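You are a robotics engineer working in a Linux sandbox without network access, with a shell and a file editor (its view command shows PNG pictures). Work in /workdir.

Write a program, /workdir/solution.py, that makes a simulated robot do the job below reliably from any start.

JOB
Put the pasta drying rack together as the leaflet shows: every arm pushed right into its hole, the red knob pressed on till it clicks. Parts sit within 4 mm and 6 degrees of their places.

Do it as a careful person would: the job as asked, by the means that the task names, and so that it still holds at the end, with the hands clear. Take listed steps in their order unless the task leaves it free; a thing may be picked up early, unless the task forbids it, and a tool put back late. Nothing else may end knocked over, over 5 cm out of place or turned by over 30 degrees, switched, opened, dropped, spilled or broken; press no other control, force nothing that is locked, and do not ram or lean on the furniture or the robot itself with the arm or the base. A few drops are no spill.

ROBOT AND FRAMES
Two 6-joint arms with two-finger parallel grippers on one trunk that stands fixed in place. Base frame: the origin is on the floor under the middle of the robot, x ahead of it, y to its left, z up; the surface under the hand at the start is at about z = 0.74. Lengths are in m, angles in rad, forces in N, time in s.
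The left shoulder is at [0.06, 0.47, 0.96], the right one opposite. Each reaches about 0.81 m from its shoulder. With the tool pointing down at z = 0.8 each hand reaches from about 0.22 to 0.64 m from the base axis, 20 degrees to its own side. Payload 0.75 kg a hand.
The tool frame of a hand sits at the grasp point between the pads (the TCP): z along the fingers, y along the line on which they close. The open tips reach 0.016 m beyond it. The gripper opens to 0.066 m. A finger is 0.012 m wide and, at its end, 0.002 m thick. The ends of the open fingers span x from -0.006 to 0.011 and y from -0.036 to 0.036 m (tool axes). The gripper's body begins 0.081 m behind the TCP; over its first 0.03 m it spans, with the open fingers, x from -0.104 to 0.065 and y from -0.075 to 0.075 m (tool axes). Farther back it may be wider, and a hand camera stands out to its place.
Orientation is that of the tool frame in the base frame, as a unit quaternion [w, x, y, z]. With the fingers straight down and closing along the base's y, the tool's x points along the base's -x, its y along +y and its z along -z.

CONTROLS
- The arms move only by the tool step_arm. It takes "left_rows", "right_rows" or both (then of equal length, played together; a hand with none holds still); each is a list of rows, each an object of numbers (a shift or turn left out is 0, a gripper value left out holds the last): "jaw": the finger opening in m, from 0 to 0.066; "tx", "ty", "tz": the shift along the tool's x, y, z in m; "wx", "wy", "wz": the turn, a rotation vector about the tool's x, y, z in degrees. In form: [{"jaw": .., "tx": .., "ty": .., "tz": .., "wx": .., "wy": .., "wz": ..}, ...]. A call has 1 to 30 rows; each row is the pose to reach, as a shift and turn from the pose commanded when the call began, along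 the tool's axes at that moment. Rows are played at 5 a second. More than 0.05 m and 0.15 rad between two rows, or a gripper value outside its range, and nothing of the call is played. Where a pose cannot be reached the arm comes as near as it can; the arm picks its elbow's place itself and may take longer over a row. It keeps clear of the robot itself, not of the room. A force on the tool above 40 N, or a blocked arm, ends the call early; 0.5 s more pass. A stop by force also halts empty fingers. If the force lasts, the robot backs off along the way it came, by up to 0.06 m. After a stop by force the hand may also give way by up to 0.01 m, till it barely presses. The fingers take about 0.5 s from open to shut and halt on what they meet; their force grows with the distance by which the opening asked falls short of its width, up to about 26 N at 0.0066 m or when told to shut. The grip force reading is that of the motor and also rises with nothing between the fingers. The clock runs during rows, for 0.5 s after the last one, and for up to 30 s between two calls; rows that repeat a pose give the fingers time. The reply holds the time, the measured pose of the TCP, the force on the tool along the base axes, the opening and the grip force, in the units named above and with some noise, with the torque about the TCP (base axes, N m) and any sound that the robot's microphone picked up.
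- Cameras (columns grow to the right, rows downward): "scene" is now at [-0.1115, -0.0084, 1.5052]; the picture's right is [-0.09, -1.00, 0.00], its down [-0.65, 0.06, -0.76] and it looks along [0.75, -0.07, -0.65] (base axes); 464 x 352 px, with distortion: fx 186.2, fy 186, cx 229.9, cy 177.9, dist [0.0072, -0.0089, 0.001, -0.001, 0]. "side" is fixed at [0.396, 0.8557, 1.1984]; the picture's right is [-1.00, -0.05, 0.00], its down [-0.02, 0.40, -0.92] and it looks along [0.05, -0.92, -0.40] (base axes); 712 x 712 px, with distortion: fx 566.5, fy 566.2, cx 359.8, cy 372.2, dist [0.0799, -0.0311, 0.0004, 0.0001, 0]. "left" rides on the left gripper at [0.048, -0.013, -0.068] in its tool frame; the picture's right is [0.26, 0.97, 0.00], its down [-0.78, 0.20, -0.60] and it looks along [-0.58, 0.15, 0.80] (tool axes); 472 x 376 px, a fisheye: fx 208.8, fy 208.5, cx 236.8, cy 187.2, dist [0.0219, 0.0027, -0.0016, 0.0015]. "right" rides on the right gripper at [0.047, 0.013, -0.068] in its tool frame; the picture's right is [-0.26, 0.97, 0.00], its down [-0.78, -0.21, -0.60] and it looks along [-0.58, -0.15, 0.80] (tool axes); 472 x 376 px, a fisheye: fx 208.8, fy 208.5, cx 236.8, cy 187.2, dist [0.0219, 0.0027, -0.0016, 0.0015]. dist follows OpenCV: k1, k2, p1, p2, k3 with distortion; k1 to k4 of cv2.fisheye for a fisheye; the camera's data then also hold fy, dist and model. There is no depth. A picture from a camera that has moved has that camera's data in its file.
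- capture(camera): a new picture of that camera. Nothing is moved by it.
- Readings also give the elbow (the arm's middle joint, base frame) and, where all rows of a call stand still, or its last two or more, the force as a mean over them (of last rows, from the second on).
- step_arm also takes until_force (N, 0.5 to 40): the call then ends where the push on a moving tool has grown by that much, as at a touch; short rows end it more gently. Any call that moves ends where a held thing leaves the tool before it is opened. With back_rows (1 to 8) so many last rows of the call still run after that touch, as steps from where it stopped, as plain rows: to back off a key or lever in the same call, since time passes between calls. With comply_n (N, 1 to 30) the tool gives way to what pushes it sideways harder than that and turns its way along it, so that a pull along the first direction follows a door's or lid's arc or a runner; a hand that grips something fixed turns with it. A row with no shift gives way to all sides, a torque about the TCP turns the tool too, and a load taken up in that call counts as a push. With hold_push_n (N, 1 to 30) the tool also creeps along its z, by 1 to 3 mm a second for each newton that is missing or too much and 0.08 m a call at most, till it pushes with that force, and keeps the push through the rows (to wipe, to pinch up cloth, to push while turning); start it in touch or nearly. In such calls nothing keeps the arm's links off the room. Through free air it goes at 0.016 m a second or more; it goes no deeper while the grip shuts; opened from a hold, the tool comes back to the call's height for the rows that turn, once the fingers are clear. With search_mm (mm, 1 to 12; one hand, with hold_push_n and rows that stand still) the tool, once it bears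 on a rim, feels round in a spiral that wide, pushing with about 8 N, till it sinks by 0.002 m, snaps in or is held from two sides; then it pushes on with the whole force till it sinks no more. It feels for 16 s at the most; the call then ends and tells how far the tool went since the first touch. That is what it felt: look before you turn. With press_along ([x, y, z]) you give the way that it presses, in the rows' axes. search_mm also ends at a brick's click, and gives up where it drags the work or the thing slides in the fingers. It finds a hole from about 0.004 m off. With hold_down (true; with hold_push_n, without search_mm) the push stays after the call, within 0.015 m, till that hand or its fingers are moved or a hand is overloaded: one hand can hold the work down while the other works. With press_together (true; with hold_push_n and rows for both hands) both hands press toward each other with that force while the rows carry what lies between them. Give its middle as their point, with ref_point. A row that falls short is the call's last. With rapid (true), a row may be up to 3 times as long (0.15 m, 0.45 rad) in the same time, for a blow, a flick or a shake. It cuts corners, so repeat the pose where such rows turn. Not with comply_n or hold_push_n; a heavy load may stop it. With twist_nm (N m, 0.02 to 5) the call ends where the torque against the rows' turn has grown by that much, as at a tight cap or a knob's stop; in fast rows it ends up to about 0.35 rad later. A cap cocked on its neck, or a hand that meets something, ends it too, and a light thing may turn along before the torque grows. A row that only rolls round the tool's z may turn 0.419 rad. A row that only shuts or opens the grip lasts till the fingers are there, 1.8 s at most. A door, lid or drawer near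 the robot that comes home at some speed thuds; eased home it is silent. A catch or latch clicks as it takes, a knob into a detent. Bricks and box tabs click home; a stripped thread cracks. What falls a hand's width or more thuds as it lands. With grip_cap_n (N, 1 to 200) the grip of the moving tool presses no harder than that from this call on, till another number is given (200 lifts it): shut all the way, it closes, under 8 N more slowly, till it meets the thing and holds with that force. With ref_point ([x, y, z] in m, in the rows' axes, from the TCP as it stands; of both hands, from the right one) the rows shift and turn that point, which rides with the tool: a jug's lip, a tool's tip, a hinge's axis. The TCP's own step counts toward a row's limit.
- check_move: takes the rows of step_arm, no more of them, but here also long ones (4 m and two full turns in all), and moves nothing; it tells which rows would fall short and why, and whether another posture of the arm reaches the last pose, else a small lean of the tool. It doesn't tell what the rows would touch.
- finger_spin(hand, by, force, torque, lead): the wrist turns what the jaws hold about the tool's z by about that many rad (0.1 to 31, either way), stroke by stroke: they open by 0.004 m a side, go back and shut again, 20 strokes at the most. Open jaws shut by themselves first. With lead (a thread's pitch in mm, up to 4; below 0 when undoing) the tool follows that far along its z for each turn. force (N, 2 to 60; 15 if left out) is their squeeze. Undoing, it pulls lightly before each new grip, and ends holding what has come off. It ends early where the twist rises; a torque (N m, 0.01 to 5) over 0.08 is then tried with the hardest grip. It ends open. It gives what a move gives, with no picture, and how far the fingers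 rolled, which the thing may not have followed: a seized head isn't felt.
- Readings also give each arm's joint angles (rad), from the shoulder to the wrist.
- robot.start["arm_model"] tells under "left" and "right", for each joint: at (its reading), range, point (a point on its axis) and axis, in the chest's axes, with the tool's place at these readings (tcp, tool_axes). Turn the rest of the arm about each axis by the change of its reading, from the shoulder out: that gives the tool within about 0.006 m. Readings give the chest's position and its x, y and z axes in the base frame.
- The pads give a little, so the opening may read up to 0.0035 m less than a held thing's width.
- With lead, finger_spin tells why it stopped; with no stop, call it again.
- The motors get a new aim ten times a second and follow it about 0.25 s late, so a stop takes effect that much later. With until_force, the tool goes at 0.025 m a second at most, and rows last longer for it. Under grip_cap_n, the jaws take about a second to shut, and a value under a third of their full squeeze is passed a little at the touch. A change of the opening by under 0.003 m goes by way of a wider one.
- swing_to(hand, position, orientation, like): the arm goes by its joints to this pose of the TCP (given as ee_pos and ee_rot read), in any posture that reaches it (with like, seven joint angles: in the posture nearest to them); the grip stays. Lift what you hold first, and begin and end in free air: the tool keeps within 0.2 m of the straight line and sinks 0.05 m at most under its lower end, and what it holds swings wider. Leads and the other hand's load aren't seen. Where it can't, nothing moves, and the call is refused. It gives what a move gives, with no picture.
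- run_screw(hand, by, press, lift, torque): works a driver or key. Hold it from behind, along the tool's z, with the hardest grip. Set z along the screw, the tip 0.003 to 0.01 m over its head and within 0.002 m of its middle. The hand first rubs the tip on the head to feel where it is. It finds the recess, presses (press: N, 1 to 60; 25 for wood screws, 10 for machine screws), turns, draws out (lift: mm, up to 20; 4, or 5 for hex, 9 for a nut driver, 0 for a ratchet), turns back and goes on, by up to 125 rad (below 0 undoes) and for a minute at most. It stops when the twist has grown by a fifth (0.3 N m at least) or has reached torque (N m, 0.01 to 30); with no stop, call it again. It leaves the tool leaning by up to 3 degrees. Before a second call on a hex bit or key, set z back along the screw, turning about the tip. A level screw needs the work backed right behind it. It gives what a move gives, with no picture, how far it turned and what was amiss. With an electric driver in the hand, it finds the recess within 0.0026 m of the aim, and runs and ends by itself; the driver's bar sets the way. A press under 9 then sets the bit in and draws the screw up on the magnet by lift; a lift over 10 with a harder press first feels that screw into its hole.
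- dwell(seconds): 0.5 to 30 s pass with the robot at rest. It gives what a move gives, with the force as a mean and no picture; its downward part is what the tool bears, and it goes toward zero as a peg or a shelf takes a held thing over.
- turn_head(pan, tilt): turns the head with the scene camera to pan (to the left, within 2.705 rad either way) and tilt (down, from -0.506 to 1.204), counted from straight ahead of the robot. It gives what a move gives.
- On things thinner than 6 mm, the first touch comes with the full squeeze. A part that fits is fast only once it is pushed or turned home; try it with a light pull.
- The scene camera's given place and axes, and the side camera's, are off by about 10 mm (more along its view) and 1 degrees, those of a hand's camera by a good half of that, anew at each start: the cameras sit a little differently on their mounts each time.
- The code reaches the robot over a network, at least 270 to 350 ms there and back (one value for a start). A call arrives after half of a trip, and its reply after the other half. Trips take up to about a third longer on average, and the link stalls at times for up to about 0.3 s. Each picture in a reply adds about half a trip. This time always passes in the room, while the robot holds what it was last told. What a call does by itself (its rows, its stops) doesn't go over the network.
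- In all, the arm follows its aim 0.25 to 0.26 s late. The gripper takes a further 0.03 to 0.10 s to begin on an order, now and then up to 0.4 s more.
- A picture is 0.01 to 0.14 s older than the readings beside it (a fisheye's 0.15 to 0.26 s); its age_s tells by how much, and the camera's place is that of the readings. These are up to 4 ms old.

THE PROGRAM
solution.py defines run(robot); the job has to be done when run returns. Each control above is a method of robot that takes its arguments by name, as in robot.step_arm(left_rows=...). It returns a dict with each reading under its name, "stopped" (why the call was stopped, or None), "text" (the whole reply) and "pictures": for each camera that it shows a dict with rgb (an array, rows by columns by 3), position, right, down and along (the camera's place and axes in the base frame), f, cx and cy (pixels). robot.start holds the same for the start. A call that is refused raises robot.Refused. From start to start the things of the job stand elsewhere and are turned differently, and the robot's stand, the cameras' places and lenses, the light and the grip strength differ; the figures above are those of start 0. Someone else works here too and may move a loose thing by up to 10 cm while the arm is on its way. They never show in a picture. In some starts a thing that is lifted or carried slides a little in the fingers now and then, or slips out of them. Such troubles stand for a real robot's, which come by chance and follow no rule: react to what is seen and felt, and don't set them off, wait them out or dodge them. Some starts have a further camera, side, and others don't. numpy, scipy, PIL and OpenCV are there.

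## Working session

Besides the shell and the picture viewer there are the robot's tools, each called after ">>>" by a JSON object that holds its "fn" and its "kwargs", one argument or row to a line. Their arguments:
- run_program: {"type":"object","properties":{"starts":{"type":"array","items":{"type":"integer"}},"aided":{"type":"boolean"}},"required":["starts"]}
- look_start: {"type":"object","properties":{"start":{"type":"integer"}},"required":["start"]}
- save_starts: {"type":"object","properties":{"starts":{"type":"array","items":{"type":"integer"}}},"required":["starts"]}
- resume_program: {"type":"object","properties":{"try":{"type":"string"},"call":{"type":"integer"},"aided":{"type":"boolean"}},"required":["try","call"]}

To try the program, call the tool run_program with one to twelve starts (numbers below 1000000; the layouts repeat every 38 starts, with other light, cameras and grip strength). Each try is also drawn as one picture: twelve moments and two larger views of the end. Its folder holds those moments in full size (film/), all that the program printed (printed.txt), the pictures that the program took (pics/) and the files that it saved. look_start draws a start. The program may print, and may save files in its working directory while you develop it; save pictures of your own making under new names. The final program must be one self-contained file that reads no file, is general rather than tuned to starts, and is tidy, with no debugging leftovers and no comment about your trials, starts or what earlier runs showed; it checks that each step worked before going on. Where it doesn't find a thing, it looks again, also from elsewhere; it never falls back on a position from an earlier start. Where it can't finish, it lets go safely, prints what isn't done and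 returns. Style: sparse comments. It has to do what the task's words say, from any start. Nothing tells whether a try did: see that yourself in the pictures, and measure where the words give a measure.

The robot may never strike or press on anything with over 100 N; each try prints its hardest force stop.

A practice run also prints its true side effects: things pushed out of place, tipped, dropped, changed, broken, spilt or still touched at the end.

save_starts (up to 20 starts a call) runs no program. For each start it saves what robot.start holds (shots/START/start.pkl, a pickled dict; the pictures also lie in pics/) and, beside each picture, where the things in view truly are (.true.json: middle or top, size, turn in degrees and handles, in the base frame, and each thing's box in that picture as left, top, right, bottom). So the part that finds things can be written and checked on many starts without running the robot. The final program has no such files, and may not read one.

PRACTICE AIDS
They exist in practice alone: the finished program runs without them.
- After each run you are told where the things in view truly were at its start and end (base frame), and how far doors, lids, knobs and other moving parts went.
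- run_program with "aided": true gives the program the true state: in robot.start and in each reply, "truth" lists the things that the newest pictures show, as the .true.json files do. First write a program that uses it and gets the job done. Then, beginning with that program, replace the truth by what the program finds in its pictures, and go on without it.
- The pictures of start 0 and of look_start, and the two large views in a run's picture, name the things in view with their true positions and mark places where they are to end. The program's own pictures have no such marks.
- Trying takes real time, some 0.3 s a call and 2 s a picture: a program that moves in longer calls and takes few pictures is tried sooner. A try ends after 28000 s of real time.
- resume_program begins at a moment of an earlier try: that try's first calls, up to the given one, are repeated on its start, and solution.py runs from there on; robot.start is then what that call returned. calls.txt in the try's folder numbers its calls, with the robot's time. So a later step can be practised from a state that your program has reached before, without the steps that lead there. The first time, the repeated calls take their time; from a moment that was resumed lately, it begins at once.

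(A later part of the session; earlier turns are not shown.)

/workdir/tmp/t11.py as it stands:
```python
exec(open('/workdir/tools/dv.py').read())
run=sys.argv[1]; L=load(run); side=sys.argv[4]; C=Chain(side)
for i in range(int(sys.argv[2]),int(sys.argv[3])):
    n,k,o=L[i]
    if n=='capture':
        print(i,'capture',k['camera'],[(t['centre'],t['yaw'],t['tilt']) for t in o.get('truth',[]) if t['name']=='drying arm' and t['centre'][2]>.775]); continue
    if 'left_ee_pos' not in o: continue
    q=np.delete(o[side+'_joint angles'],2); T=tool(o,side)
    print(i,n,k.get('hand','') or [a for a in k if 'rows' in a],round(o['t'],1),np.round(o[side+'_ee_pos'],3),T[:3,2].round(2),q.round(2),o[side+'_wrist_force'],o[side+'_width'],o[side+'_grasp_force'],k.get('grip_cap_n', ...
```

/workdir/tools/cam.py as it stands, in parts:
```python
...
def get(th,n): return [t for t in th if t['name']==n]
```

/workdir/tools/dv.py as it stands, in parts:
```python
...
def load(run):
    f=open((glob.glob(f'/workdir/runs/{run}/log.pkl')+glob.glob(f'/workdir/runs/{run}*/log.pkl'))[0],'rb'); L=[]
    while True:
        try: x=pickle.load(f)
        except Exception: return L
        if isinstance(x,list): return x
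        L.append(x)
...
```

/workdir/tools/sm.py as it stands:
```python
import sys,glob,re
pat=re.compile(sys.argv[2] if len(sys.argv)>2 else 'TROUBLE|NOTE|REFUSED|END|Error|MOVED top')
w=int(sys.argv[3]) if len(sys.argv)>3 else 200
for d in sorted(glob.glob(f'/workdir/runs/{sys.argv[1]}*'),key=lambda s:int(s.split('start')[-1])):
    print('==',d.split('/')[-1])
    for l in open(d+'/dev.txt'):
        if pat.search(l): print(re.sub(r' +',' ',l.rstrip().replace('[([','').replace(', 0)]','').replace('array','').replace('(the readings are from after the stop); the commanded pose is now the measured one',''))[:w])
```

>>> {"fn": "run_program", "kwargs": {
  "starts": [304,305,306,307,308,309,310,311,312,313],
  "aided": true
}}

```text
start 304: the program ran to its end; ended at 319 s after 169 calls; force stops 0; side effects: none; picture: runs/063_start304/film.png
truly, at the start (base frame, m): rack foot middle [0.412, 0.001, 0.753], turned 110.0 degrees; rack post middle [0.695, 0.236, 0.862], turned -60.0 degrees; drying arm middle [0.393, 0.295, 0.77], turned -99.0 degrees; drying arm middle [0.424, -0.346, 0.77], turned -64.0 degrees; drying arm middle [0.44, 0.288, 0.77], turned -99.0 degrees; drying arm middle [0.467, -0.324, 0.77], turned -64.0 degrees; drying arm middle [0.488, 0.281, 0.77], turned -99.0 degrees; drying arm middle [0.51, -0.303, 0.77], turned -64.0 degrees; drying arm middle [0.535, 0.273, 0.77], turned -99.0 degrees; drying arm middle [0.554, -0.282, 0.77], turned -64.0 degrees; top knob middle [0.616, -0.248, 0.773], turned 112.0 degrees; drying board middle [0.518, 0.276, 0.756], turned -99.0 degrees; drying board middle [0.536, -0.291, 0.754], turned -64.0 degrees
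truly, at the end (base frame, m): rack foot middle [0.449, 0.009, 0.753], turned 109.0 degrees; rack post middle [0.693, 0.083, 0.76], turned -171.0 degrees; drying arm middle [0.393, 0.295, 0.77], turned -99.0 degrees; drying arm middle [0.424, -0.346, 0.77], turned -64.0 degrees; drying arm middle [0.44, 0.288, 0.77], turned -99.0 degrees; drying arm middle [0.467, -0.324, 0.77], turned -64.0 degrees; drying arm middle [0.488, 0.281, 0.77], turned -99.0 degrees; drying arm middle [0.51, -0.303, 0.77], turned -64.0 degrees; drying arm middle [0.535, 0.273, 0.77], turned -99.0 degrees; drying arm middle [0.554, -0.282, 0.77], turned -64.0 degrees; top knob middle [0.616, -0.248, 0.773], turned 112.0 degrees
GAVE UP the post is out of reach

start 305: the program ran to its end; ended at 315 s after 186 calls; force stops 0; side effects: none; picture: runs/063_start305/film.png
truly, at the start (base frame, m): rack foot middle [0.599, -0.068, 0.753], turned 26.0 degrees; rack post middle [0.58, 0.299, 0.874], turned -107.0 degrees; drying arm middle [0.333, 0.178, 0.77], turned -71.0 degrees; drying arm middle [0.351, -0.37, 0.77], turned -90.0 degrees; drying arm middle [0.379, 0.193, 0.77], turned -71.0 degrees; drying arm middle [0.399, -0.37, 0.77], turned -90.0 degrees; drying arm middle [0.424, 0.209, 0.77], turned -71.0 degrees; drying arm middle [0.447, -0.37, 0.77], turned -90.0 degrees; drying arm middle [0.469, 0.225, 0.77], turned -71.0 degrees; drying arm middle [0.495, -0.37, 0.77], turned -90.0 degrees; top knob middle [0.65, -0.32, 0.761], turned 125.0 degrees; drying board middle [0.453, 0.219, 0.756], turned -71.0 degrees; drying board middle [0.475, -0.37, 0.754], turned -90.0 degrees
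truly, at the end (base frame, m): rack foot middle [0.477, -0.023, 0.753], turned 28.0 degrees; rack post middle [0.476, -0.023, 0.867], turned -152.0 degrees; drying arm middle [0.333, 0.178, 0.77], turned -71.0 degrees; drying arm middle [0.351, -0.37, 0.77], turned -90.0 degrees; drying arm middle [0.379, 0.193, 0.77], turned -71.0 degrees; drying arm middle [0.399, -0.37, 0.77], turned -90.0 degrees; drying arm middle [0.424, 0.209, 0.77], turned -71.0 degrees; drying arm middle [0.447, -0.37, 0.77], turned -90.0 degrees; drying arm middle [0.469, 0.225, 0.77], turned -71.0 degrees; drying arm middle [0.495, -0.37, 0.77], turned -90.0 degrees; top knob middle [0.65, -0.32, 0.761], turned 125.0 degrees; drying board middle [0.475, -0.37, 0.754], turned -90.0 degrees

start 306: the program ran to its end; ended at 320 s after 178 calls; force stops 0; side effects: none; picture: runs/063_start306/film.png
truly, at the start (base frame, m): rack foot middle [0.388, 0.034, 0.753], turned -103.0 degrees; rack post middle [0.661, 0.045, 0.862], turned 81.0 degrees; drying arm middle [0.315, 0.308, 0.77], turned -86.0 degrees; drying arm middle [0.343, -0.256, 0.77], turned -87.0 degrees; drying arm middle [0.363, 0.312, 0.77], turned -86.0 degrees; drying arm middle [0.391, -0.254, 0.77], turned -87.0 degrees; drying arm middle [0.411, 0.315, 0.77], turned -86.0 degrees; drying arm middle [0.439, -0.251, 0.77], turned -87.0 degrees; drying arm middle [0.459, 0.319, 0.77], turned -86.0 degrees; drying arm middle [0.487, -0.249, 0.77], turned -87.0 degrees; top knob middle [0.658, -0.237, 0.761], turned 89.0 degrees; drying board middle [0.467, -0.25, 0.754], turned -87.0 degrees; drying board middle [0.441, 0.318, 0.756], turned -86.0 degrees
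truly, at the end (base frame, m): rack foot middle [0.438, 0.009, 0.753], turned -105.0 degrees; rack post middle [0.68, 0.19, 0.76], turned 173.0 degrees; drying arm middle [0.315, 0.308, 0.77], turned -86.0 degrees; drying arm middle [0.343, -0.256, 0.77], turned -87.0 degrees; drying arm middle [0.363, 0.312, 0.77], turned -86.0 degrees; drying arm middle [0.391, -0.254, 0.77], turned -87.0 degrees; drying arm middle [0.411, 0.315, 0.77], turned -86.0 degrees; drying arm middle [0.439, -0.251, 0.77], turned -87.0 degrees; drying arm middle [0.459, 0.319, 0.77], turned -86.0 degrees; drying arm middle [0.487, -0.249, 0.77], turned -87.0 degrees; top knob middle [0.658, -0.237, 0.761], turned 89.0 degrees; drying board middle [0.441, 0.318, 0.756], turned -86.0 degrees; drying board middle [0.467, -0.25, 0.754], turned -87.0 degrees
GAVE UP the post wasn't seen where it should be

start 307: the program ran to its end; ended at 253 s after 134 calls; force stops 0; side effects: none; picture: runs/063_start307/film.png
truly, at the start (base frame, m): rack foot middle [0.547, 0.104, 0.753], turned 2.0 degrees; rack post middle [0.427, 0.226, 0.862], turned -167.0 degrees; drying arm middle [0.469, 0.308, 0.77], turned -87.0 degrees; drying arm middle [0.479, -0.259, 0.77], turned -93.0 degrees; drying arm middle [0.517, 0.311, 0.77], turned -87.0 degrees; drying arm middle [0.527, -0.261, 0.77], turned -93.0 degrees; drying arm middle [0.565, 0.314, 0.77], turned -87.0 degrees; drying arm middle [0.575, -0.264, 0.77], turned -93.0 degrees; drying arm middle [0.613, 0.317, 0.77], turned -87.0 degrees; drying arm middle [0.623, -0.266, 0.77], turned -93.0 degrees; top knob middle [0.73, -0.298, 0.773], turned 30.0 degrees; drying board middle [0.595, 0.316, 0.756],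 turned -87.0 degrees; drying board middle [0.603, -0.265, 0.754], turned -93.0 degrees
truly, at the end (base frame, m): rack foot middle [0.478, 0.01, 0.753], turned 1.0 degrees; rack post middle [0.478, 0.01, 0.867], turned 91.0 degrees; drying arm middle [0.469, 0.308, 0.77], turned -87.0 degrees; drying arm middle [0.479, -0.259, 0.77], turned -93.0 degrees; drying arm middle [0.517, 0.311, 0.77], turned -87.0 degrees; drying arm middle [0.527, -0.261, 0.77], turned -93.0 degrees; drying arm middle [0.565, 0.314, 0.77], turned -87.0 degrees; drying arm middle [0.575, -0.264, 0.77], turned -93.0 degrees; drying arm middle [0.613, 0.317, 0.77], turned -87.0 degrees; drying arm middle [0.623, -0.266, 0.77], turned -93.0 degrees; top knob middle [0.73, -0.298, 0.773], turned 30.0 degrees

start 308: the program ran to its end; ended at 257 s after 139 calls; force stops 0; side effects: none; picture: runs/063_start308/film.png
truly, at the start (base frame, m): rack foot middle [0.451, 0.028, 0.753], turned -68.0 degrees; rack post middle [0.609, 0.153, 0.862], turned 158.0 degrees; drying arm middle [0.411, 0.304, 0.77], turned -88.0 degrees; drying arm middle [0.414, -0.197, 0.77], turned -113.0 degrees; drying arm middle [0.459, 0.306, 0.77], turned -88.0 degrees; drying arm middle [0.458, -0.216, 0.77], turned -113.0 degrees; drying arm middle [0.507, 0.307, 0.77], turned -88.0 degrees; drying arm middle [0.502, -0.236, 0.77], turned -113.0 degrees; drying arm middle [0.555, 0.308, 0.77], turned -88.0 degrees; drying arm middle [0.546, -0.255, 0.77], turned -113.0 degrees; top knob middle [0.626, -0.32, 0.773], turned 14.0 degrees; drying board middle [0.528, -0.247, 0.754], turned -113.0 degrees; drying board middle [0.537, 0.308, 0.756], turned -88.0 degrees
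truly, at the end (base frame, m): rack foot middle [0.451, 0.028, 0.753], turned -68.0 degrees; rack post middle [0.714, -0.025, 0.76], turned -16.0 degrees; drying arm middle [0.411, 0.304, 0.77], turned -88.0 degrees; drying arm middle [0.414, -0.197, 0.77], turned -113.0 degrees; drying arm middle [0.459, 0.306, 0.77], turned -88.0 degrees; drying arm middle [0.458, -0.216, 0.77], turned -113.0 degrees; drying arm middle [0.507, 0.307, 0.77], turned -88.0 degrees; drying arm middle [0.502, -0.236, 0.77], turned -113.0 degrees; drying arm middle [0.555, 0.308, 0.77], turned -88.0 degrees; drying arm middle [0.546, -0.255, 0.77], turned -113.0 degrees; top knob middle [0.626, -0.32, 0.773], turned 14.0 degrees
GAVE UP the post is out of reach

start 309: the program ran to its end; ended at 397 s after 213 calls; force stops 0; side effects: none; picture: runs/063_start309/film.png
truly, at the start (base frame, m): rack foot middle [0.555, -0.079, 0.753], turned -137.0 degrees; rack post middle [0.646, 0.076, 0.862], turned -163.0 degrees; drying arm middle [0.325, 0.224, 0.77], turned -89.0 degrees; drying arm middle [0.335, -0.376, 0.77], turned -84.0 degrees; drying arm middle [0.373, 0.225, 0.77], turned -89.0 degrees; drying arm middle [0.383, -0.371, 0.77], turned -84.0 degrees; drying arm middle [0.421, 0.225, 0.77], turned -89.0 degrees; drying arm middle [0.431, -0.366, 0.77], turned -84.0 degrees; drying arm middle [0.469, 0.226, 0.77], turned -89.0 degrees; drying arm middle [0.478, -0.361, 0.77], turned -84.0 degrees; top knob middle [0.605, -0.394, 0.773], turned 122.0 degrees; drying board middle [0.451, 0.225, 0.756], turned -89.0 degrees; drying board middle [0.458, -0.364, 0.754], turned -84.0 degrees
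truly, at the end (base frame, m): rack foot middle [0.476, -0.016, 0.753], turned -138.0 degrees; rack post middle [0.476, -0.016, 0.867], turned -138.0 degrees; drying arm middle [0.289, 0.236, 0.77], turned -90.0 degrees; drying arm middle [0.335, -0.376, 0.77], turned -84.0 degrees; drying arm middle [0.338, 0.236, 0.77], turned -90.0 degrees; drying arm middle [0.383, -0.371, 0.77], turned -84.0 degrees; drying arm middle [0.385, 0.236, 0.77], turned -90.0 degrees; drying arm middle [0.431, -0.366, 0.77], turned -84.0 degrees; drying arm middle [0.433, 0.237, 0.77], turned -90.0 degrees; drying arm middle [0.478, -0.361, 0.77], turned -84.0 degrees; top knob middle [0.605, -0.394, 0.773], turned 122.0 degrees; drying board middle [0.458, -0.364, 0.754], turned -84.0 degrees; drying board middle [0.414, 0.237, 0.756], turned -90.0 degrees

start 310: the program ran to its end; ended at 228 s after 121 calls; force stops 0; side effects: none; picture: runs/063_start310/film.png
truly, at the start (base frame, m): rack foot middle [0.511, 0.115, 0.753], turned 180.0 degrees; rack post middle [0.638, 0.08, 0.862], turned -158.0 degrees; drying arm middle [0.399, 0.376, 0.77], turned -91.0 degrees; drying arm middle [0.406, -0.173, 0.77], turned -107.0 degrees; drying arm middle [0.447, 0.375, 0.77], turned -91.0 degrees; drying arm middle [0.452, -0.188, 0.77], turned -107.0 degrees; drying arm middle [0.495, 0.375, 0.77], turned -91.0 degrees; drying arm middle [0.498, -0.202, 0.77], turned -107.0 degrees; drying arm middle [0.543, 0.374, 0.77], turned -91.0 degrees; drying arm middle [0.544, -0.216, 0.77], turned -107.0 degrees; top knob middle [0.618, -0.183, 0.773], turned 30.0 degrees; drying board middle [0.525, 0.374, 0.756], turned -91.0 degrees; drying board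 middle [0.524, -0.21, 0.754], turned -107.0 degrees
truly, at the end (base frame, m): rack foot middle [0.394, 0.09, 0.753], turned 178.0 degrees; rack post middle [0.394, 0.091, 0.867], turned 88.0 degrees; drying arm middle [0.399, 0.376, 0.77], turned -91.0 degrees; drying arm middle [0.406, -0.173, 0.77], turned -107.0 degrees; drying arm middle [0.447, 0.376, 0.77], turned -91.0 degrees; drying arm middle [0.452, -0.188, 0.77], turned -107.0 degrees; drying arm middle [0.495, 0.375, 0.77], turned -91.0 degrees; drying arm middle [0.498, -0.202, 0.77], turned -107.0 degrees; drying arm middle [0.543, 0.374, 0.77], turned -91.0 degrees; drying arm middle [0.544, -0.216, 0.77], turned -107.0 degrees; top knob middle [0.618, -0.183, 0.773], turned 30.0 degrees; drying board middle [0.525, 0.374, 0.756], turned -91.0 degrees

start 311: the program ran to its end; ended at 234 s after 119 calls; force stops 0; side effects: none; picture: runs/063_start311/film.png
truly, at the start (base frame, m): rack foot middle [0.442, 0.156, 0.753], turned 104.0 degrees; rack post middle [0.658, 0.297, 0.862], turned 164.0 degrees; drying arm middle [0.341, 0.379, 0.77], turned -90.0 degrees; drying arm middle [0.34, -0.203, 0.77], turned -85.0 degrees; drying arm middle [0.389, 0.379, 0.77], turned -90.0 degrees; drying arm middle [0.387, -0.199, 0.77], turned -85.0 degrees; drying arm middle [0.437, 0.379, 0.77], turned -90.0 degrees; drying arm middle [0.435, -0.195, 0.77], turned -85.0 degrees; drying arm middle [0.485, 0.38, 0.77], turned -90.0 degrees; drying arm middle [0.483, -0.191, 0.77], turned -85.0 degrees; top knob middle [0.611, -0.184, 0.773], turned 107.0 degrees; drying board middle [0.467, 0.38, 0.756], turned -90.0 degrees; drying board middle [0.463, -0.192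, 0.754], turned -85.0 degrees
truly, at the end (base frame, m): rack foot middle [0.459, 0.031, 0.753], turned 102.0 degrees; rack post middle [0.459, 0.031, 0.867], turned 102.0 degrees; drying arm middle [0.341, 0.379, 0.77], turned -90.0 degrees; drying arm middle [0.34, -0.203, 0.77], turned -85.0 degrees; drying arm middle [0.389, 0.379, 0.77], turned -90.0 degrees; drying arm middle [0.387, -0.199, 0.77], turned -85.0 degrees; drying arm middle [0.437, 0.379, 0.77], turned -90.0 degrees; drying arm middle [0.435, -0.195, 0.77], turned -85.0 degrees; drying arm middle [0.485, 0.38, 0.77], turned -90.0 degrees; drying arm middle [0.483, -0.191, 0.77], turned -85.0 degrees; top knob middle [0.611, -0.184, 0.773], turned 107.0 degrees; drying board middle [0.467, 0.38, 0.756], turned -90.0 degrees

start 312: the program ran to its end; ended at 247 s after 135 calls; force stops 0; side effects: none; picture: runs/063_start312/film.png
truly, at the start (base frame, m): rack foot middle [0.473, 0.133, 0.753], turned -92.0 degrees; rack post middle [0.649, 0.117, 0.862], turned -18.0 degrees; drying arm middle [0.351, 0.364, 0.77], turned -87.0 degrees; drying arm middle [0.377, -0.207, 0.77], turned -91.0 degrees; drying arm middle [0.399, 0.366, 0.77], turned -87.0 degrees; drying arm middle [0.425, -0.208, 0.77], turned -91.0 degrees; drying arm middle [0.447, 0.368, 0.77], turned -87.0 degrees; drying arm middle [0.473, -0.209, 0.77], turned -91.0 degrees; drying arm middle [0.495, 0.37, 0.77], turned -87.0 degrees; drying arm middle [0.521, -0.21, 0.77], turned -91.0 degrees; top knob middle [0.64, -0.178, 0.773], turned -103.0 degrees; drying board middle [0.501, -0.21, 0.754], turned -91.0 degrees; drying board middle [0.477, 0.369, 0.756], turned -87.0 degrees
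truly, at the end (base frame, m): rack foot middle [0.466, 0.02, 0.753], turned -95.0 degrees; rack post middle [0.466, 0.02, 0.867], turned -95.0 degrees; drying arm middle [0.351, 0.364, 0.77], turned -87.0 degrees; drying arm middle [0.377, -0.207, 0.77], turned -91.0 degrees; drying arm middle [0.399, 0.366, 0.77], turned -88.0 degrees; drying arm middle [0.425, -0.208, 0.77], turned -91.0 degrees; drying arm middle [0.447, 0.368, 0.77], turned -88.0 degrees; drying arm middle [0.473, -0.209, 0.77], turned -91.0 degrees; drying arm middle [0.495, 0.371, 0.77], turned -88.0 degrees; drying arm middle [0.521, -0.21, 0.77], turned -91.0 degrees; top knob middle [0.64, -0.178, 0.773], turned -103.0 degrees; drying board middle [0.477, 0.37, 0.756], turned -88.0 degrees

start 313: the program ran to its end; ended at 288 s after 147 calls; force stops 0; side effects: none; picture: runs/063_start313/film.png
truly, at the start (base frame, m): rack foot middle [0.558, 0.087, 0.753], turned 136.0 degrees; rack post middle [0.444, 0.302, 0.862], turned -50.0 degrees; drying arm middle [0.349, 0.43, 0.77], turned -90.0 degrees; drying arm middle [0.363, -0.166, 0.77], turned -92.0 degrees; drying arm middle [0.397, 0.43, 0.77], turned -90.0 degrees; drying arm middle [0.411, -0.167, 0.77], turned -92.0 degrees; drying arm middle [0.445, 0.43, 0.77], turned -90.0 degrees; drying arm middle [0.459, -0.169, 0.77], turned -92.0 degrees; drying arm middle [0.493, 0.43, 0.77], turned -90.0 degrees; drying arm middle [0.507, -0.17, 0.77], turned -92.0 degrees; top knob middle [0.636, -0.175, 0.773], turned -118.0 degrees; drying board middle [0.487, -0.169, 0.754], turned -92.0 degrees; drying board middle [0.475, 0.43, 0.756], turned -90.0 degrees
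truly, at the end (base frame, m): rack foot middle [0.586, 0.145, 0.753], turned 137.0 degrees; rack post middle [0.388, 0.215, 0.76], turned -21.0 degrees; drying arm middle [0.349, 0.43, 0.77], turned -90.0 degrees; drying arm middle [0.363, -0.166, 0.77], turned -92.0 degrees; drying arm middle [0.397, 0.43, 0.77], turned -90.0 degrees; drying arm middle [0.411, -0.167, 0.77], turned -92.0 degrees; drying arm middle [0.445, 0.43, 0.77], turned -90.0 degrees; drying arm middle [0.459, -0.169, 0.77], turned -92.0 degrees; drying arm middle [0.493, 0.43, 0.77], turned -90.0 degrees; drying arm middle [0.507, -0.17, 0.77], turned -92.0 degrees; top knob middle [0.636, -0.175, 0.773], turned -118.0 degrees; drying board middle [0.475, 0.43, 0.756], turned -90.0 degrees
GAVE UP the right hand has nowhere to look from
```

```bash
cd /workdir && python3 tools/sm.py 063 'TROUBLE|DROP|MOVED|gripped|PUT BACK|NOTE' 150 2>&1 | cut -c1-170
```

```text
== 063_start304
 51 MOVED rack foot [0.412 0.001 0.753] [0.449 0.009 0.753] 0
 63 gripped left post 0.039 [-0.5 0. -1.1 0.1 -0.2 -0.1]
 66 DROP at [0.7058 0.1917 0.9461] toward -80
 70 TROUBLE Trouble('dropped') [('set_post', 1756), ('g', 2039), ('before_bring', 2105)]
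 75 MOVED rack post [0.693 0.235 0.907] [0.693 0.083 0.76 ] 90
 75 TROUBLE Trouble('the post is out of reach') [('set_post', 1755), ('fetch_any', 1618)]
 78 TROUBLE Trouble('the post is out of reach') [('set_post', 1755), ('fetch_any', 1618)]
 89 TROUBLE Trouble('the post is out of reach') [('set_post', 1755), ('fetch_any', 1619), ('fetch', 1590)]
 100 TROUBLE Trouble('the post is out of reach') [('set_post', 1755), ('fetch_any', 1619), ('fetch', 1590)]
 121 TROUBLE Trouble('the post is out of reach') [('set_post', 1755), ('fetch_any', 1619), ('fetch', 1590)]
 142 TROUBLE Trouble('the post is out of reach') [('set_post', 1755), ('fetch_any', 1619), ('fetch', 1590)]
 163 TROUBLE Trouble('the post is out of reach') [('set_post', 1755), ('fetch_any', 1619), ('fetch', 1590)]
== 063_start305
 53 MOVED rack foot [ 0.599 -0.068 0.753] [ 0.477 -0.023 0.753] 0
 65 gripped left post 0.0394 [ 1.1 -0. -0.2 -0.1 0.1 0. ]
 68 DROP at [0.6163 0.3488 0.9542] toward 45
 72 TROUBLE Trouble('dropped') [('set_post', 1756), ('g', 2039), ('before_bring', 2105)]
 77 MOVED rack post [0.58 0.3 0.919] [0.361 0.556 0.76 ] 90
 81 TROUBLE Unseen("the post wasn't seen where it should be") [('set_post', 1755), ('fetch_any', 1619), ('fetch', 1580), ('g', 2040), ('recognise', 14
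 101 gripped left post 0.039 [-1.2 0. -2.9 0.4 -0.2 -0.8]
 103 MOVED rack post [0.361 0.556 0.76 ] [0.357 0.552 0.805] 91
 146 TROUBLE Trouble("the post wouldn't go right in") [('set_post', 1760)]
== 063_start306
 52 MOVED rack foot [0.388 0.034 0.753] [0.438 0.009 0.753] 0
 70 gripped left post 0.0396 [ 2.8 0. -0.3 0. 0.2 0.5]
 73 DROP at [0.6716 0.1102 0.9399] toward 83
 77 TROUBLE Trouble('dropped') [('set_post', 1756), ('g', 2039), ('before_bring', 2105)]
 83 MOVED rack post [0.661 0.045 0.907] [0.68 0.19 0.76] 90
 83 TROUBLE Trouble('the post is out of reach') [('set_post', 1755), ('fetch_any', 1618)]
 86 TROUBLE Trouble('the post is out of reach') [('set_post', 1755), ('fetch_any', 1618)]
 97 TROUBLE Trouble('the post is out of reach') [('set_post', 1755), ('fetch_any', 1618)]
 116 TROUBLE Unseen("the post wasn't seen where it should be") [('set_post', 1755), ('fetch_any', 1619), ('fetch', 1580), ('g', 2040), ('recognise', 1
 134 TROUBLE Trouble('the post is out of reach') [('set_post', 1755), ('fetch_any', 1618)]
 152 TROUBLE Unseen("the post wasn't seen where it should be") [('set_post', 1755), ('fetch_any', 1619), ('fetch', 1580), ('g', 2040), ('recognise', 1
 172 TROUBLE Unseen("the post wasn't seen where it should be") [('set_post', 1755), ('fetch_any', 1619), ('fetch', 1580), ('g', 2040), ('recognise', 1
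== 063_start307
 60 MOVED rack foot [0.547 0.104 0.753] [0.478 0.01 0.753] 0
 73 gripped left post 0.0396 [ 0.4 -0. -0.4 -0.1 -0. 0.1]
 76 DROP at [0.4483 0.1838 0.9473] toward -73
 80 TROUBLE Trouble('dropped') [('set_post', 1756), ('g', 2039), ('before_bring', 2105)]
 85 MOVED rack post [0.425 0.226 0.909] [0.478 0.115 0.782] 81
 98 gripped left post 0.0389 [-0.5 -0. -0.1 -0.1 0.1 0.3]
 100 MOVED rack post [0.478 0.115 0.782] [0.478 0.113 0.829] 81
 120 MOVED rack post [0.477 0.011 0.898] [0.478 0.01 0.878] 0
== 063_start308
 50 gripped left post 0.0393 [ 0.7 -0. -0.2 -0. 0. -0. ]
 53 DROP at [0.605 0.0991 0.9476] toward -100
 57 TROUBLE Trouble('dropped') [('set_post', 1756), ('g', 2039), ('before_bring', 2105)]
 62 MOVED rack post [0.609 0.154 0.908] [ 0.714 -0.025 0.76 ] 90
 62 TROUBLE Trouble('the post is out of reach') [('set_post', 1755), ('fetch_any', 1618)]
 65 TROUBLE Trouble('the post is out of reach') [('set_post', 1755), ('fetch_any', 1618)]
 79 TROUBLE Unseen("the post wasn't seen where it should be") [('set_post', 1755), ('fetch_any', 1619), ('fetch', 1580), ('g', 2040), ('recognise', 14
 87 TROUBLE Trouble('the post is out of reach') [('set_post', 1755), ('fetch_any', 1618)]
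 101 TROUBLE Unseen("the post wasn't seen where it should be") [('set_post', 1755), ('fetch_any', 1619), ('fetch', 1580), ('g', 2040), ('recognise', 1
 117 TROUBLE Unseen("the post wasn't seen where it should be") [('set_post', 1755), ('fetch_any', 1619), ('fetch', 1580), ('g', 2040), ('recognise', 1
 133 TROUBLE Trouble('the post is out of reach') [('set_post', 1755), ('fetch_any', 1619), ('fetch', 1590)]
== 063_start309
 51 MOVED rack foot [ 0.555 -0.079 0.753] [ 0.476 -0.016 0.753] 0
 61 gripped left post 0.039 [-0.5 -0. 0.1 -0.2 -0. -0.1]
 64 DROP at [0.6889 0.1137 0.9466] toward 40
 68 TROUBLE Trouble('dropped') [('set_post', 1756), ('g', 2039), ('before_bring', 2105)]
 73 MOVED rack post [0.647 0.075 0.907] [0.713 0.23 0.76 ] 90
 91 gripped left post 0.0387 [-0.3 0. -1. 0.2 -0. 0.1]
 96 TROUBLE Trouble('the post lies too far off') [('set_post', 1755), ('fetch_any', 1619), ('fetch', 1599)]
 114 gripped left post 0.0393 [ 0.2 -0. -0.7 -0. -0.2 0.4]
 119 TROUBLE Trouble('the post lies too far off') [('set_post', 1755), ('fetch_any', 1619), ('fetch', 1599)]
 141 gripped left post 0.039 [-0.7 -0. -0.9 -0.2 -0.1 0.3]
 146 TROUBLE Trouble('the post lies too far off') [('set_post', 1755), ('fetch_any', 1619), ('fetch', 1599)]
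 151 MOVED rack post [0.685 0.247 0.76 ] [0.667 0.256 0.76 ] 90
 165 gripped left post 0.0381 [-0. 0. -1.1 0.1 0. 0.1]
 167 MOVED rack post [0.667 0.256 0.76 ] [0.667 0.259 0.804] 90
 197 MOVED rack post [ 0.476 -0.017 0.898] [ 0.476 -0.014 0.878] 1
== 063_start310
 51 MOVED rack foot [0.511 0.115 0.753] [0.394 0.09 0.753] 0
 63 gripped left post 0.039 [ 1. -0. 0.3 -0.4 0.1 0. ]
 66 DROP at [0.6615 0.1366 0.9474] toward 76
 70 TROUBLE Trouble('dropped') [('set_post', 1756), ('g', 2039), ('before_bring', 2105)]
 75 MOVED rack post [0.639 0.081 0.908] [0.626 0.214 0.776] 81
 89 gripped left post 0.0395 [ 0.1 -0. -0.2 -0.2 0.1 0.2]
 91 MOVED rack post [0.626 0.214 0.776] [0.626 0.214 0.823] 81
 107 MOVED rack post [0.394 0.093 0.899] [0.394 0.092 0.878] 1
== 063_start311
 50 MOVED rack foot [0.442 0.156 0.753] [0.459 0.031 0.753] 0
 62 gripped left post 0.0391 [-0. 0. 0.1 -0.3 -0.2 -0.1]
 65 DROP at [0.6798 0.3526 0.9504] toward 65
 69 TROUBLE Trouble('dropped') [('set_post', 1756), ('g', 2039), ('before_bring', 2105)]
 74 MOVED rack post [0.656 0.297 0.909] [0.701 0.438 0.76 ] 90
 87 gripped left post 0.0391 [ 0.4 0. -0.9 0.1 -0. 0.1]
 89 MOVED rack post [0.701 0.438 0.76 ] [0.701 0.437 0.81 ] 90
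 105 MOVED rack post [0.459 0.032 0.899] [0.459 0.032 0.879] 0
== 063_start312
 50 MOVED rack foot [0.473 0.133 0.753] [0.466 0.021 0.753] 0
 61 gripped left post 0.0389 [-0.1 0. 0.1 0.2 0. 0.2]
 64 DROP at [0.6433 0.1656 0.9456] toward 102
 68 TROUBLE Trouble('dropped') [('set_post', 1756), ('g', 2039), ('before_bring', 2105)]
 73 MOVED rack post [0.65 0.117 0.908] [0.495 0.154 0.76 ] 90
 88 gripped left post 0.0392 [ 1.4 -0. -1.1 -0.2 0.3 -0.1]
 90 MOVED rack post [0.495 0.154 0.76 ] [0.497 0.159 0.801] 85
 122 MOVED rack post [0.468 0.023 0.897] [0.467 0.019 0.876] 1
== 063_start313
 52 MOVED rack foot [0.558 0.087 0.753] [0.586 0.145 0.753] 0
 64 gripped left post 0.0393 [-0.6 0. 0.5 0. 0.2 -0.1]
 67 DROP at [0.4249 0.2581 0.9464] toward -109
 71 TROUBLE Trouble('dropped') [('set_post', 1756), ('g', 2039), ('before_bring', 2105)]
 75 MOVED rack post [0.442 0.304 0.909] [0.389 0.213 0.76 ] 90
 88 gripped left post 0.0391 [-0.1 0. 1. -0. 0. 0.2]
 90 MOVED rack post [0.389 0.213 0.76 ] [0.388 0.214 0.808] 90
 90 TROUBLE Trouble('the right hand has nowhere to look from') [('set_post', 1756), ('g', 2040), ('bring', 1686), ('watch', 1518)]
 95 TROUBLE Trouble('the right hand has nowhere to look from') [('set_post', 1756), ('g', 2040), ('bring', 1686), ('watch', 1518)]
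 97 TROUBLE Trouble('the right hand has nowhere to look from') [('set_post', 1756), ('g', 2040), ('bring', 1686), ('watch', 1518)]
 108 PUT BACK
 111 MOVED rack post [0.319 0.438 1.095] [0.389 0.213 0.76 ] 90
 122 gripped left post 0.0389 [-0.2 0. -0.7 0.1 0.2 -0. ]
 124 MOVED rack post [0.389 0.213 0.76 ] [0.387 0.214 0.808] 90
 124 TROUBLE Trouble('the right hand has nowhere to look from') [('set_post', 1756), ('g', 2040), ('bring', 1686), ('watch', 1518)]
 129 TROUBLE Trouble('the right hand has nowhere to look from') [('set_post', 1756), ('g', 2040), ('bring', 1686), ('watch', 1518)]
 131 TROUBLE Trouble('the right hand has nowhere to look from') [('set_post', 1756), ('g', 2040), ('bring', 1686), ('watch', 1518)]
 133 TROUBLE Trouble('the right hand has nowhere to look from') [('set_post', 1756), ('g', 2040), ('bring', 1686), ('watch', 1518)]
 144 PUT BACK
 147 MOVED rack post [0.319 0.438 1.096] [0.388 0.215 0.76 ] 90
```

```bash
cd /workdir && grep -n "SURVEY\|place\|STEP\|errors" runs/063_start313/dev.txt | head -12 | cut -c1-200; grep -h " place " runs/0{46,47,49,55,57,58,59,63}_start*/dev.txt /dev/null | wc -l; for d in runs/0{55,57,58,59,63}_start*; do s=${d##*start}; echo "$((s%38)) $s $(grep -m1 ' place ' $d/dev.txt | cut -c6-)"; done | sort -n | awk '{printf "%s | ", $0; if (NR%2==0) print ""}'
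```

```text
1:   0 STEP prepare ()
2:   9 STEP g ()
3:  11 SURVEY t=19 real=26 foot [0.548 0.08 ] [([0.558, 0.087, 0.753], 136.0, 0)] {'post': 2, 'arm': 8, 'knob': 1, 'stray arm': 0} {}
25:  39   errors [array([-1. , -0.2, -0.2,  0.9,  0.7, -0.7]), array([ 0.1, -0.1, -0.1, -0.9, -0.2, -1.4])] [0.0128 0.0083 0.    ]
26:  39 STEP draw_foot ()
27:  40 SURVEY t=76 real=144 foot [0.56  0.088] [([0.558, 0.087, 0.753], 136.0, 0)] {'post': 2, 'arm': 8, 'knob': 1, 'stray arm': 0} {}
28:  40   place [0.47 0.06] [0.56  0.088]
31:  49 STEP set_post ()
33:  52 SURVEY t=104 real=175 foot [0.588 0.148] [([0.586, 0.145, 0.753], 137.0, 0)] {'post': 2, 'arm': 8, 'knob': 1, 'stray arm': 0} {}
42:  75 SURVEY t=152 real=241 foot [0.588 0.144] [([0.586, 0.145, 0.753], 137.0, 0)] {'post': 1, 'arm': 8, 'knob': 1, 'stray arm': 0} {}
51:  95 SURVEY t=192 real=300 foot [0.588 0.144] [([0.586, 0.145, 0.753], 137.0, 0)] {'post': 0, 'arm': 8, 'knob': 1, 'stray arm': 0} {}
53:  97 SURVEY t=195 real=309 foot [0.588 0.148] [([0.586, 0.145, 0.753], 137.0, 0)] {'post': 0, 'arm': 8, 'knob': 1, 'stray arm': 0} {}
1295
0 266   place [0.46 0.  ] [0.416 0.004] | 0 304   place [0.46 0.  ] [ 0.42  -0.004] | 
1 267   place [ 0.47 -0.02] [ 0.608 -0.068] | 1 305   place [ 0.47 -0.01] [ 0.608 -0.064] | 
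2 268   place [0.46 0.  ] [0.396 0.036] | 2 306   place [0.46 0.  ] [0.4   0.036] | 
3 269   place [0.47 0.  ] [0.556 0.108] | 3 307   place [0.47 0.  ] [0.556 0.108] | 
4 270   place [0.47 0.02] [0.46  0.024] | 4 308   place [0.47 0.02] [0.456 0.024] | 
5 271   place [ 0.46 -0.01] [ 0.56 -0.08] | 5 309   place [ 0.46 -0.01] [ 0.556 -0.08 ] | 
6 272   place [0.4  0.09] [0.52  0.112] | 6 310   place [0.39 0.09] [0.516 0.116] | 
7 273   place [0.46 0.04] [0.448 0.164] | 7 311   place [0.46 0.03] [0.448 0.156] | 
8 274   place [0.46 0.01] [0.48  0.128] | 8 312   place [0.46 0.01] [0.48  0.128] | 
9 275   place [0.47 0.06] [0.56  0.088] | 9 313   place [0.47 0.06] [0.56  0.088] | 
10 276   place [ 0.46 -0.01] [ 0.38  -0.064] | 11 277   place [0.46 0.02] [0.476 0.088] | 
12 278   place [0.46 0.  ] [ 0.524 -0.056] | 13 279   place [0.47 0.  ] [ 0.4   -0.024] | 
14 280   place [0.44 0.  ] [0.492 0.1  ] | 15 281   place [0.46 0.  ] [0.48  0.024] | 
16 282   place [0.48 0.  ] [0.576 0.072] | 17 283   place [0.47 0.  ] [0.496 0.032] | 
18 284   place [0.46 0.06] [0.408 0.092] | 19 285   place [0.46 0.  ] [0.372 0.056] | 
20 286   place [ 0.47 -0.02] [ 0.42  -0.084] | 21 287   place [0.46 0.  ] [0.5  0.04] | 
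22 288   place [0.46 0.  ] [ 0.508 -0.028] | 23 289   place [0.47 0.  ] [ 0.424 -0.06 ] | 
24 290   place [ 0.46 -0.03] [ 0.468 -0.112] | 25 253   place [0.46 0.  ] [0.592 0.064] | 
25 291   place [0.46 0.  ] [0.588 0.064] | 26 292   place [0.47 0.  ] [0.484 0.076] | 
27 255   place [0.46 0.  ] [0.488 0.056] | 27 293   place [0.46 0.  ] [0.488 0.056] | 
28 256   place [ 0.46 -0.03] [ 0.536 -0.036] | 28 294   place [ 0.47 -0.02] [ 0.536 -0.036] | 
29 257   place [0.46 0.  ] [ 0.404 -0.04 ] | 29 295   place [0.46 0.  ] [ 0.4   -0.036] | 
30 258   place [0.47 0.  ] [0.44  0.028] | 30 296   place [0.47 0.  ] [0.44  0.024] | 
31 259   place [0.47 0.01] [0.356 0.088] | 31 297   place [0.47 0.  ] [0.356 0.076] | 
32 260   place [0.46 0.  ] [ 0.412 -0.032] | 32 298   place [0.46 0.  ] [ 0.412 -0.032] | 
33 261   place [ 0.47 -0.01] [ 0.536 -0.104] | 33 299   place [ 0.47 -0.02] [ 0.536 -0.104] | 
34 262   place [0.46 0.  ] [0.552 0.028] | 34 300   place [0.47 0.  ] [0.552 0.028] | 
35 263   place [ 0.47 -0.01] [ 0.472 -0.076] | 35 301   place [ 0.46 -0.01] [ 0.476 -0.076] | 
36 264   place [0.47 0.03] [0.468 0.036] | 37 265   place [0.47 0.  ] [ 0.56 -0.02] | 
```

```bash
cd /workdir && sed -n 26,34p runs/063_start313/dev.txt | cut -c1-200; python3 tmp/t11.py 063_start313 40 52 left | cut -c1-190; python3 tmp/t11.py 063_start313 40 52 right | cut -c1-190; python3 - <<'E'
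exec(open('/workdir/tools/dv.py').read())
L=load('063_start313')
for i in range(39,53):
    n,k,o=L[i]
    print(i,n,[(t['centre'],t['yaw']) for t in o.get('truth',[]) if t['name']=='rack foot'])
E
ls runs/063_start313 runs/063_start313/film | head -40
```

```text
  39 STEP draw_foot ()
  40 SURVEY t=76 real=144 foot [0.56  0.088] [([0.558, 0.087, 0.753], 136.0, 0)] {'post': 2, 'arm': 8, 'knob': 1, 'stray arm': 0} {}
  40   place [0.47 0.06] [0.56  0.088]
  43    see foot 0.76 0 [ 3.7 -1.   1.4  0.2  0.   0.4]
  43     foot [0.5637 0.0897] 45 [([0.558, 0.087, 0.753], 136.0, 0)]
  49 STEP set_post ()
  52 MOVED rack foot [0.558 0.087 0.753] [0.586 0.145 0.753] 0
  52 SURVEY t=104 real=175 foot [0.588 0.148] [([0.586, 0.145, 0.753], 137.0, 0)] {'post': 2, 'arm': 8, 'knob': 1, 'stray arm': 0} {}
  55    see post 0.83 0 [15.6  9.5 -1.1  0.  -1.1 -0.2]
40 capture scene []
41 swing_to left 82.6 [0.503 0.276 1.055] [ 0.47 -0.15 -0.87] [ 0.44  0.09  1.56 -0.07  0.98  0.1 ] [-10.6, 4.5, -3.3] 0.0659 0.0  
42 swing_to left 84.5 [0.55  0.081 0.83 ] [ 0.34 -0.26 -0.91] [ 0.67  0.83  1.11 -0.02  0.77  0.01] [-12.5, 11.8, 2.9] 0.0659 0.1  
43 capture left []
44 step_arm ['left_rows'] 88.3 [0.551 0.08  0.83 ] [ 0.34 -0.26 -0.9 ] [ 0.67  0.83  1.1  -0.02  0.76  0.01] [-6.9, 4.6, 2.9] 0.0 25.0 200 
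45 step_arm ['left_rows'] 90.0 [0.556 0.085 0.79 ] [ 0.34 -0.25 -0.91] [ 0.66  0.9   1.11 -0.02  0.7   0.02] [-10.9, 9.2, 3.7] 0.0 24.5  
46 step_arm ['left_rows'] 91.7 [0.56  0.082 0.786] [ 0.36 -0.27 -0.9 ] [ 0.66  0.92  1.11 -0.02  0.65  0.01] [-11.4, 9.4, 14.9] 0.0 24.6  
47 step_arm ['left_rows'] 97.2 [0.458 0.053 0.775] [ 0.34 -0.27 -0.9 ] [ 0.83  0.77  1.45 -0.16  0.49  0.3 ] [11.1, -11.1, -8.1] 0.0 25.3  
48 step_arm ['left_rows'] 99.4 [0.459 0.053 0.826] [ 0.34 -0.28 -0.9 ] [ 0.83  0.67  1.44 -0.12  0.59  0.26] [-0.7, 0.0, -7.4] 0.0 24.7  
49 step_arm ['left_rows'] 101.1 [0.46  0.053 0.828] [ 0.35 -0.27 -0.9 ] [ 0.83  0.66  1.44 -0.13  0.59  0.26] [3.6, -2.0, -6.9] 0.0659 0.1 200 
50 swing_to left 103.0 [0.408 0.215 1.08 ] [ 0.46 -0.3  -0.84] [ 0.65 -0.12  1.75 -0.05  0.94  0.14] [9.2, -7.2, 4.0] 0.0659 0.0  
51 swing_to left 104.7 [0.332 0.438 1.131] [ 0.59 -0.01 -0.81] [ 0.2  -0.65  2.03 -0.12  1.15  0.21] [5.3, -1.7, 4.8] 0.0659 0.1  
40 capture scene []
41 swing_to left 82.6 [ 0.329 -0.442  1.128] [ 0.57 -0.   -0.82] [ 0.18 -0.66  2.03 -0.12  1.18  0.2 ] [2.3, -0.5, 1.1] 0.0659 0.0  
42 swing_to left 84.5 [ 0.329 -0.442  1.128] [ 0.57 -0.   -0.82] [ 0.18 -0.66  2.03 -0.12  1.18  0.2 ] [2.2, -0.3, 0.3] 0.0659 0.0  
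43 capture left []
44 step_arm ['left_rows'] 88.3 [ 0.329 -0.442  1.128] [ 0.57 -0.   -0.82] [ 0.18 -0.66  2.03 -0.12  1.18  0.2 ] [1.3, 1.2, 0.0] 0.0659 0.1 200 
45 step_arm ['left_rows'] 90.0 [ 0.329 -0.442  1.128] [ 0.57 -0.   -0.82] [ 0.18 -0.66  2.03 -0.12  1.18  0.2 ] [0.9, -0.4, 0.8] 0.0659 0.1  
46 step_arm ['left_rows'] 91.7 [ 0.329 -0.442  1.128] [ 0.57 -0.   -0.82] [ 0.18 -0.66  2.03 -0.12  1.18  0.2 ] [0.6, 0.0, 0.9] 0.0659 0.0  
47 step_arm ['left_rows'] 97.2 [ 0.328 -0.442  1.128] [ 0.57 -0.   -0.82] [ 0.18 -0.66  2.03 -0.12  1.18  0.2 ] [0.8, 0.5, 0.0] 0.0659 0.1  
48 step_arm ['left_rows'] 99.4 [ 0.328 -0.442  1.128] [ 0.57 -0.   -0.82] [ 0.18 -0.66  2.03 -0.12  1.18  0.2 ] [1.1, 0.4, -0.3] 0.0659 0.1  
49 step_arm ['left_rows'] 101.1 [ 0.328 -0.442  1.128] [ 0.57 -0.   -0.82] [ 0.18 -0.66  2.03 -0.12  1.18  0.2 ] [1.9, -0.1, 0.7] 0.0659 0.1 200 
50 swing_to left 103.0 [ 0.328 -0.442  1.128] [ 0.57 -0.   -0.82] [ 0.18 -0.66  2.03 -0.12  1.18  0.2 ] [1.6, -0.7, 0.4] 0.0659 0.1  
51 swing_to left 104.7 [ 0.328 -0.442  1.128] [ 0.57 -0.   -0.82] [ 0.18 -0.66  2.03 -0.12  1.18  0.2 ] [-0.1, -1.1, 0.6] 0.0659 0.0  
39 swing_to [([0.558, 0.087, 0.753], 136.0)]
40 capture [([0.558, 0.087, 0.753], 136.0)]
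41 swing_to [([0.558, 0.087, 0.753], 136.0)]
42 swing_to [([0.558, 0.087, 0.753], 136.0)]
43 capture [([0.558, 0.087, 0.753], 136.0)]
44 step_arm [([0.558, 0.087, 0.753], 136.0)]
45 step_arm [([0.586, 0.145, 0.753], 137.0)]
46 step_arm [([0.586, 0.145, 0.753], 137.0)]
47 step_arm [([0.586, 0.145, 0.753], 137.0)]
48 step_arm [([0.586, 0.145, 0.753], 137.0)]
49 step_arm [([0.586, 0.145, 0.753], 137.0)]
50 swing_to [([0.586, 0.145, 0.753], 137.0)]
51 swing_to [([0.586, 0.145, 0.753], 137.0)]
52 capture [([0.586, 0.145, 0.753], 137.0)]
runs/063_start313:
calls.txt
dev.txt
film
film.png
log.pkl
notes.pkl
pics
printed.txt
solution.py
states.pkl

runs/063_start313/film:
00_0s.png
01_26s.png
02_48s.png
03_75s.png
04_97s.png
05_112s.png
06_141s.png
07_166s.png
08_196s.png
09_232s.png
10_259s.png
11_288s.png
```

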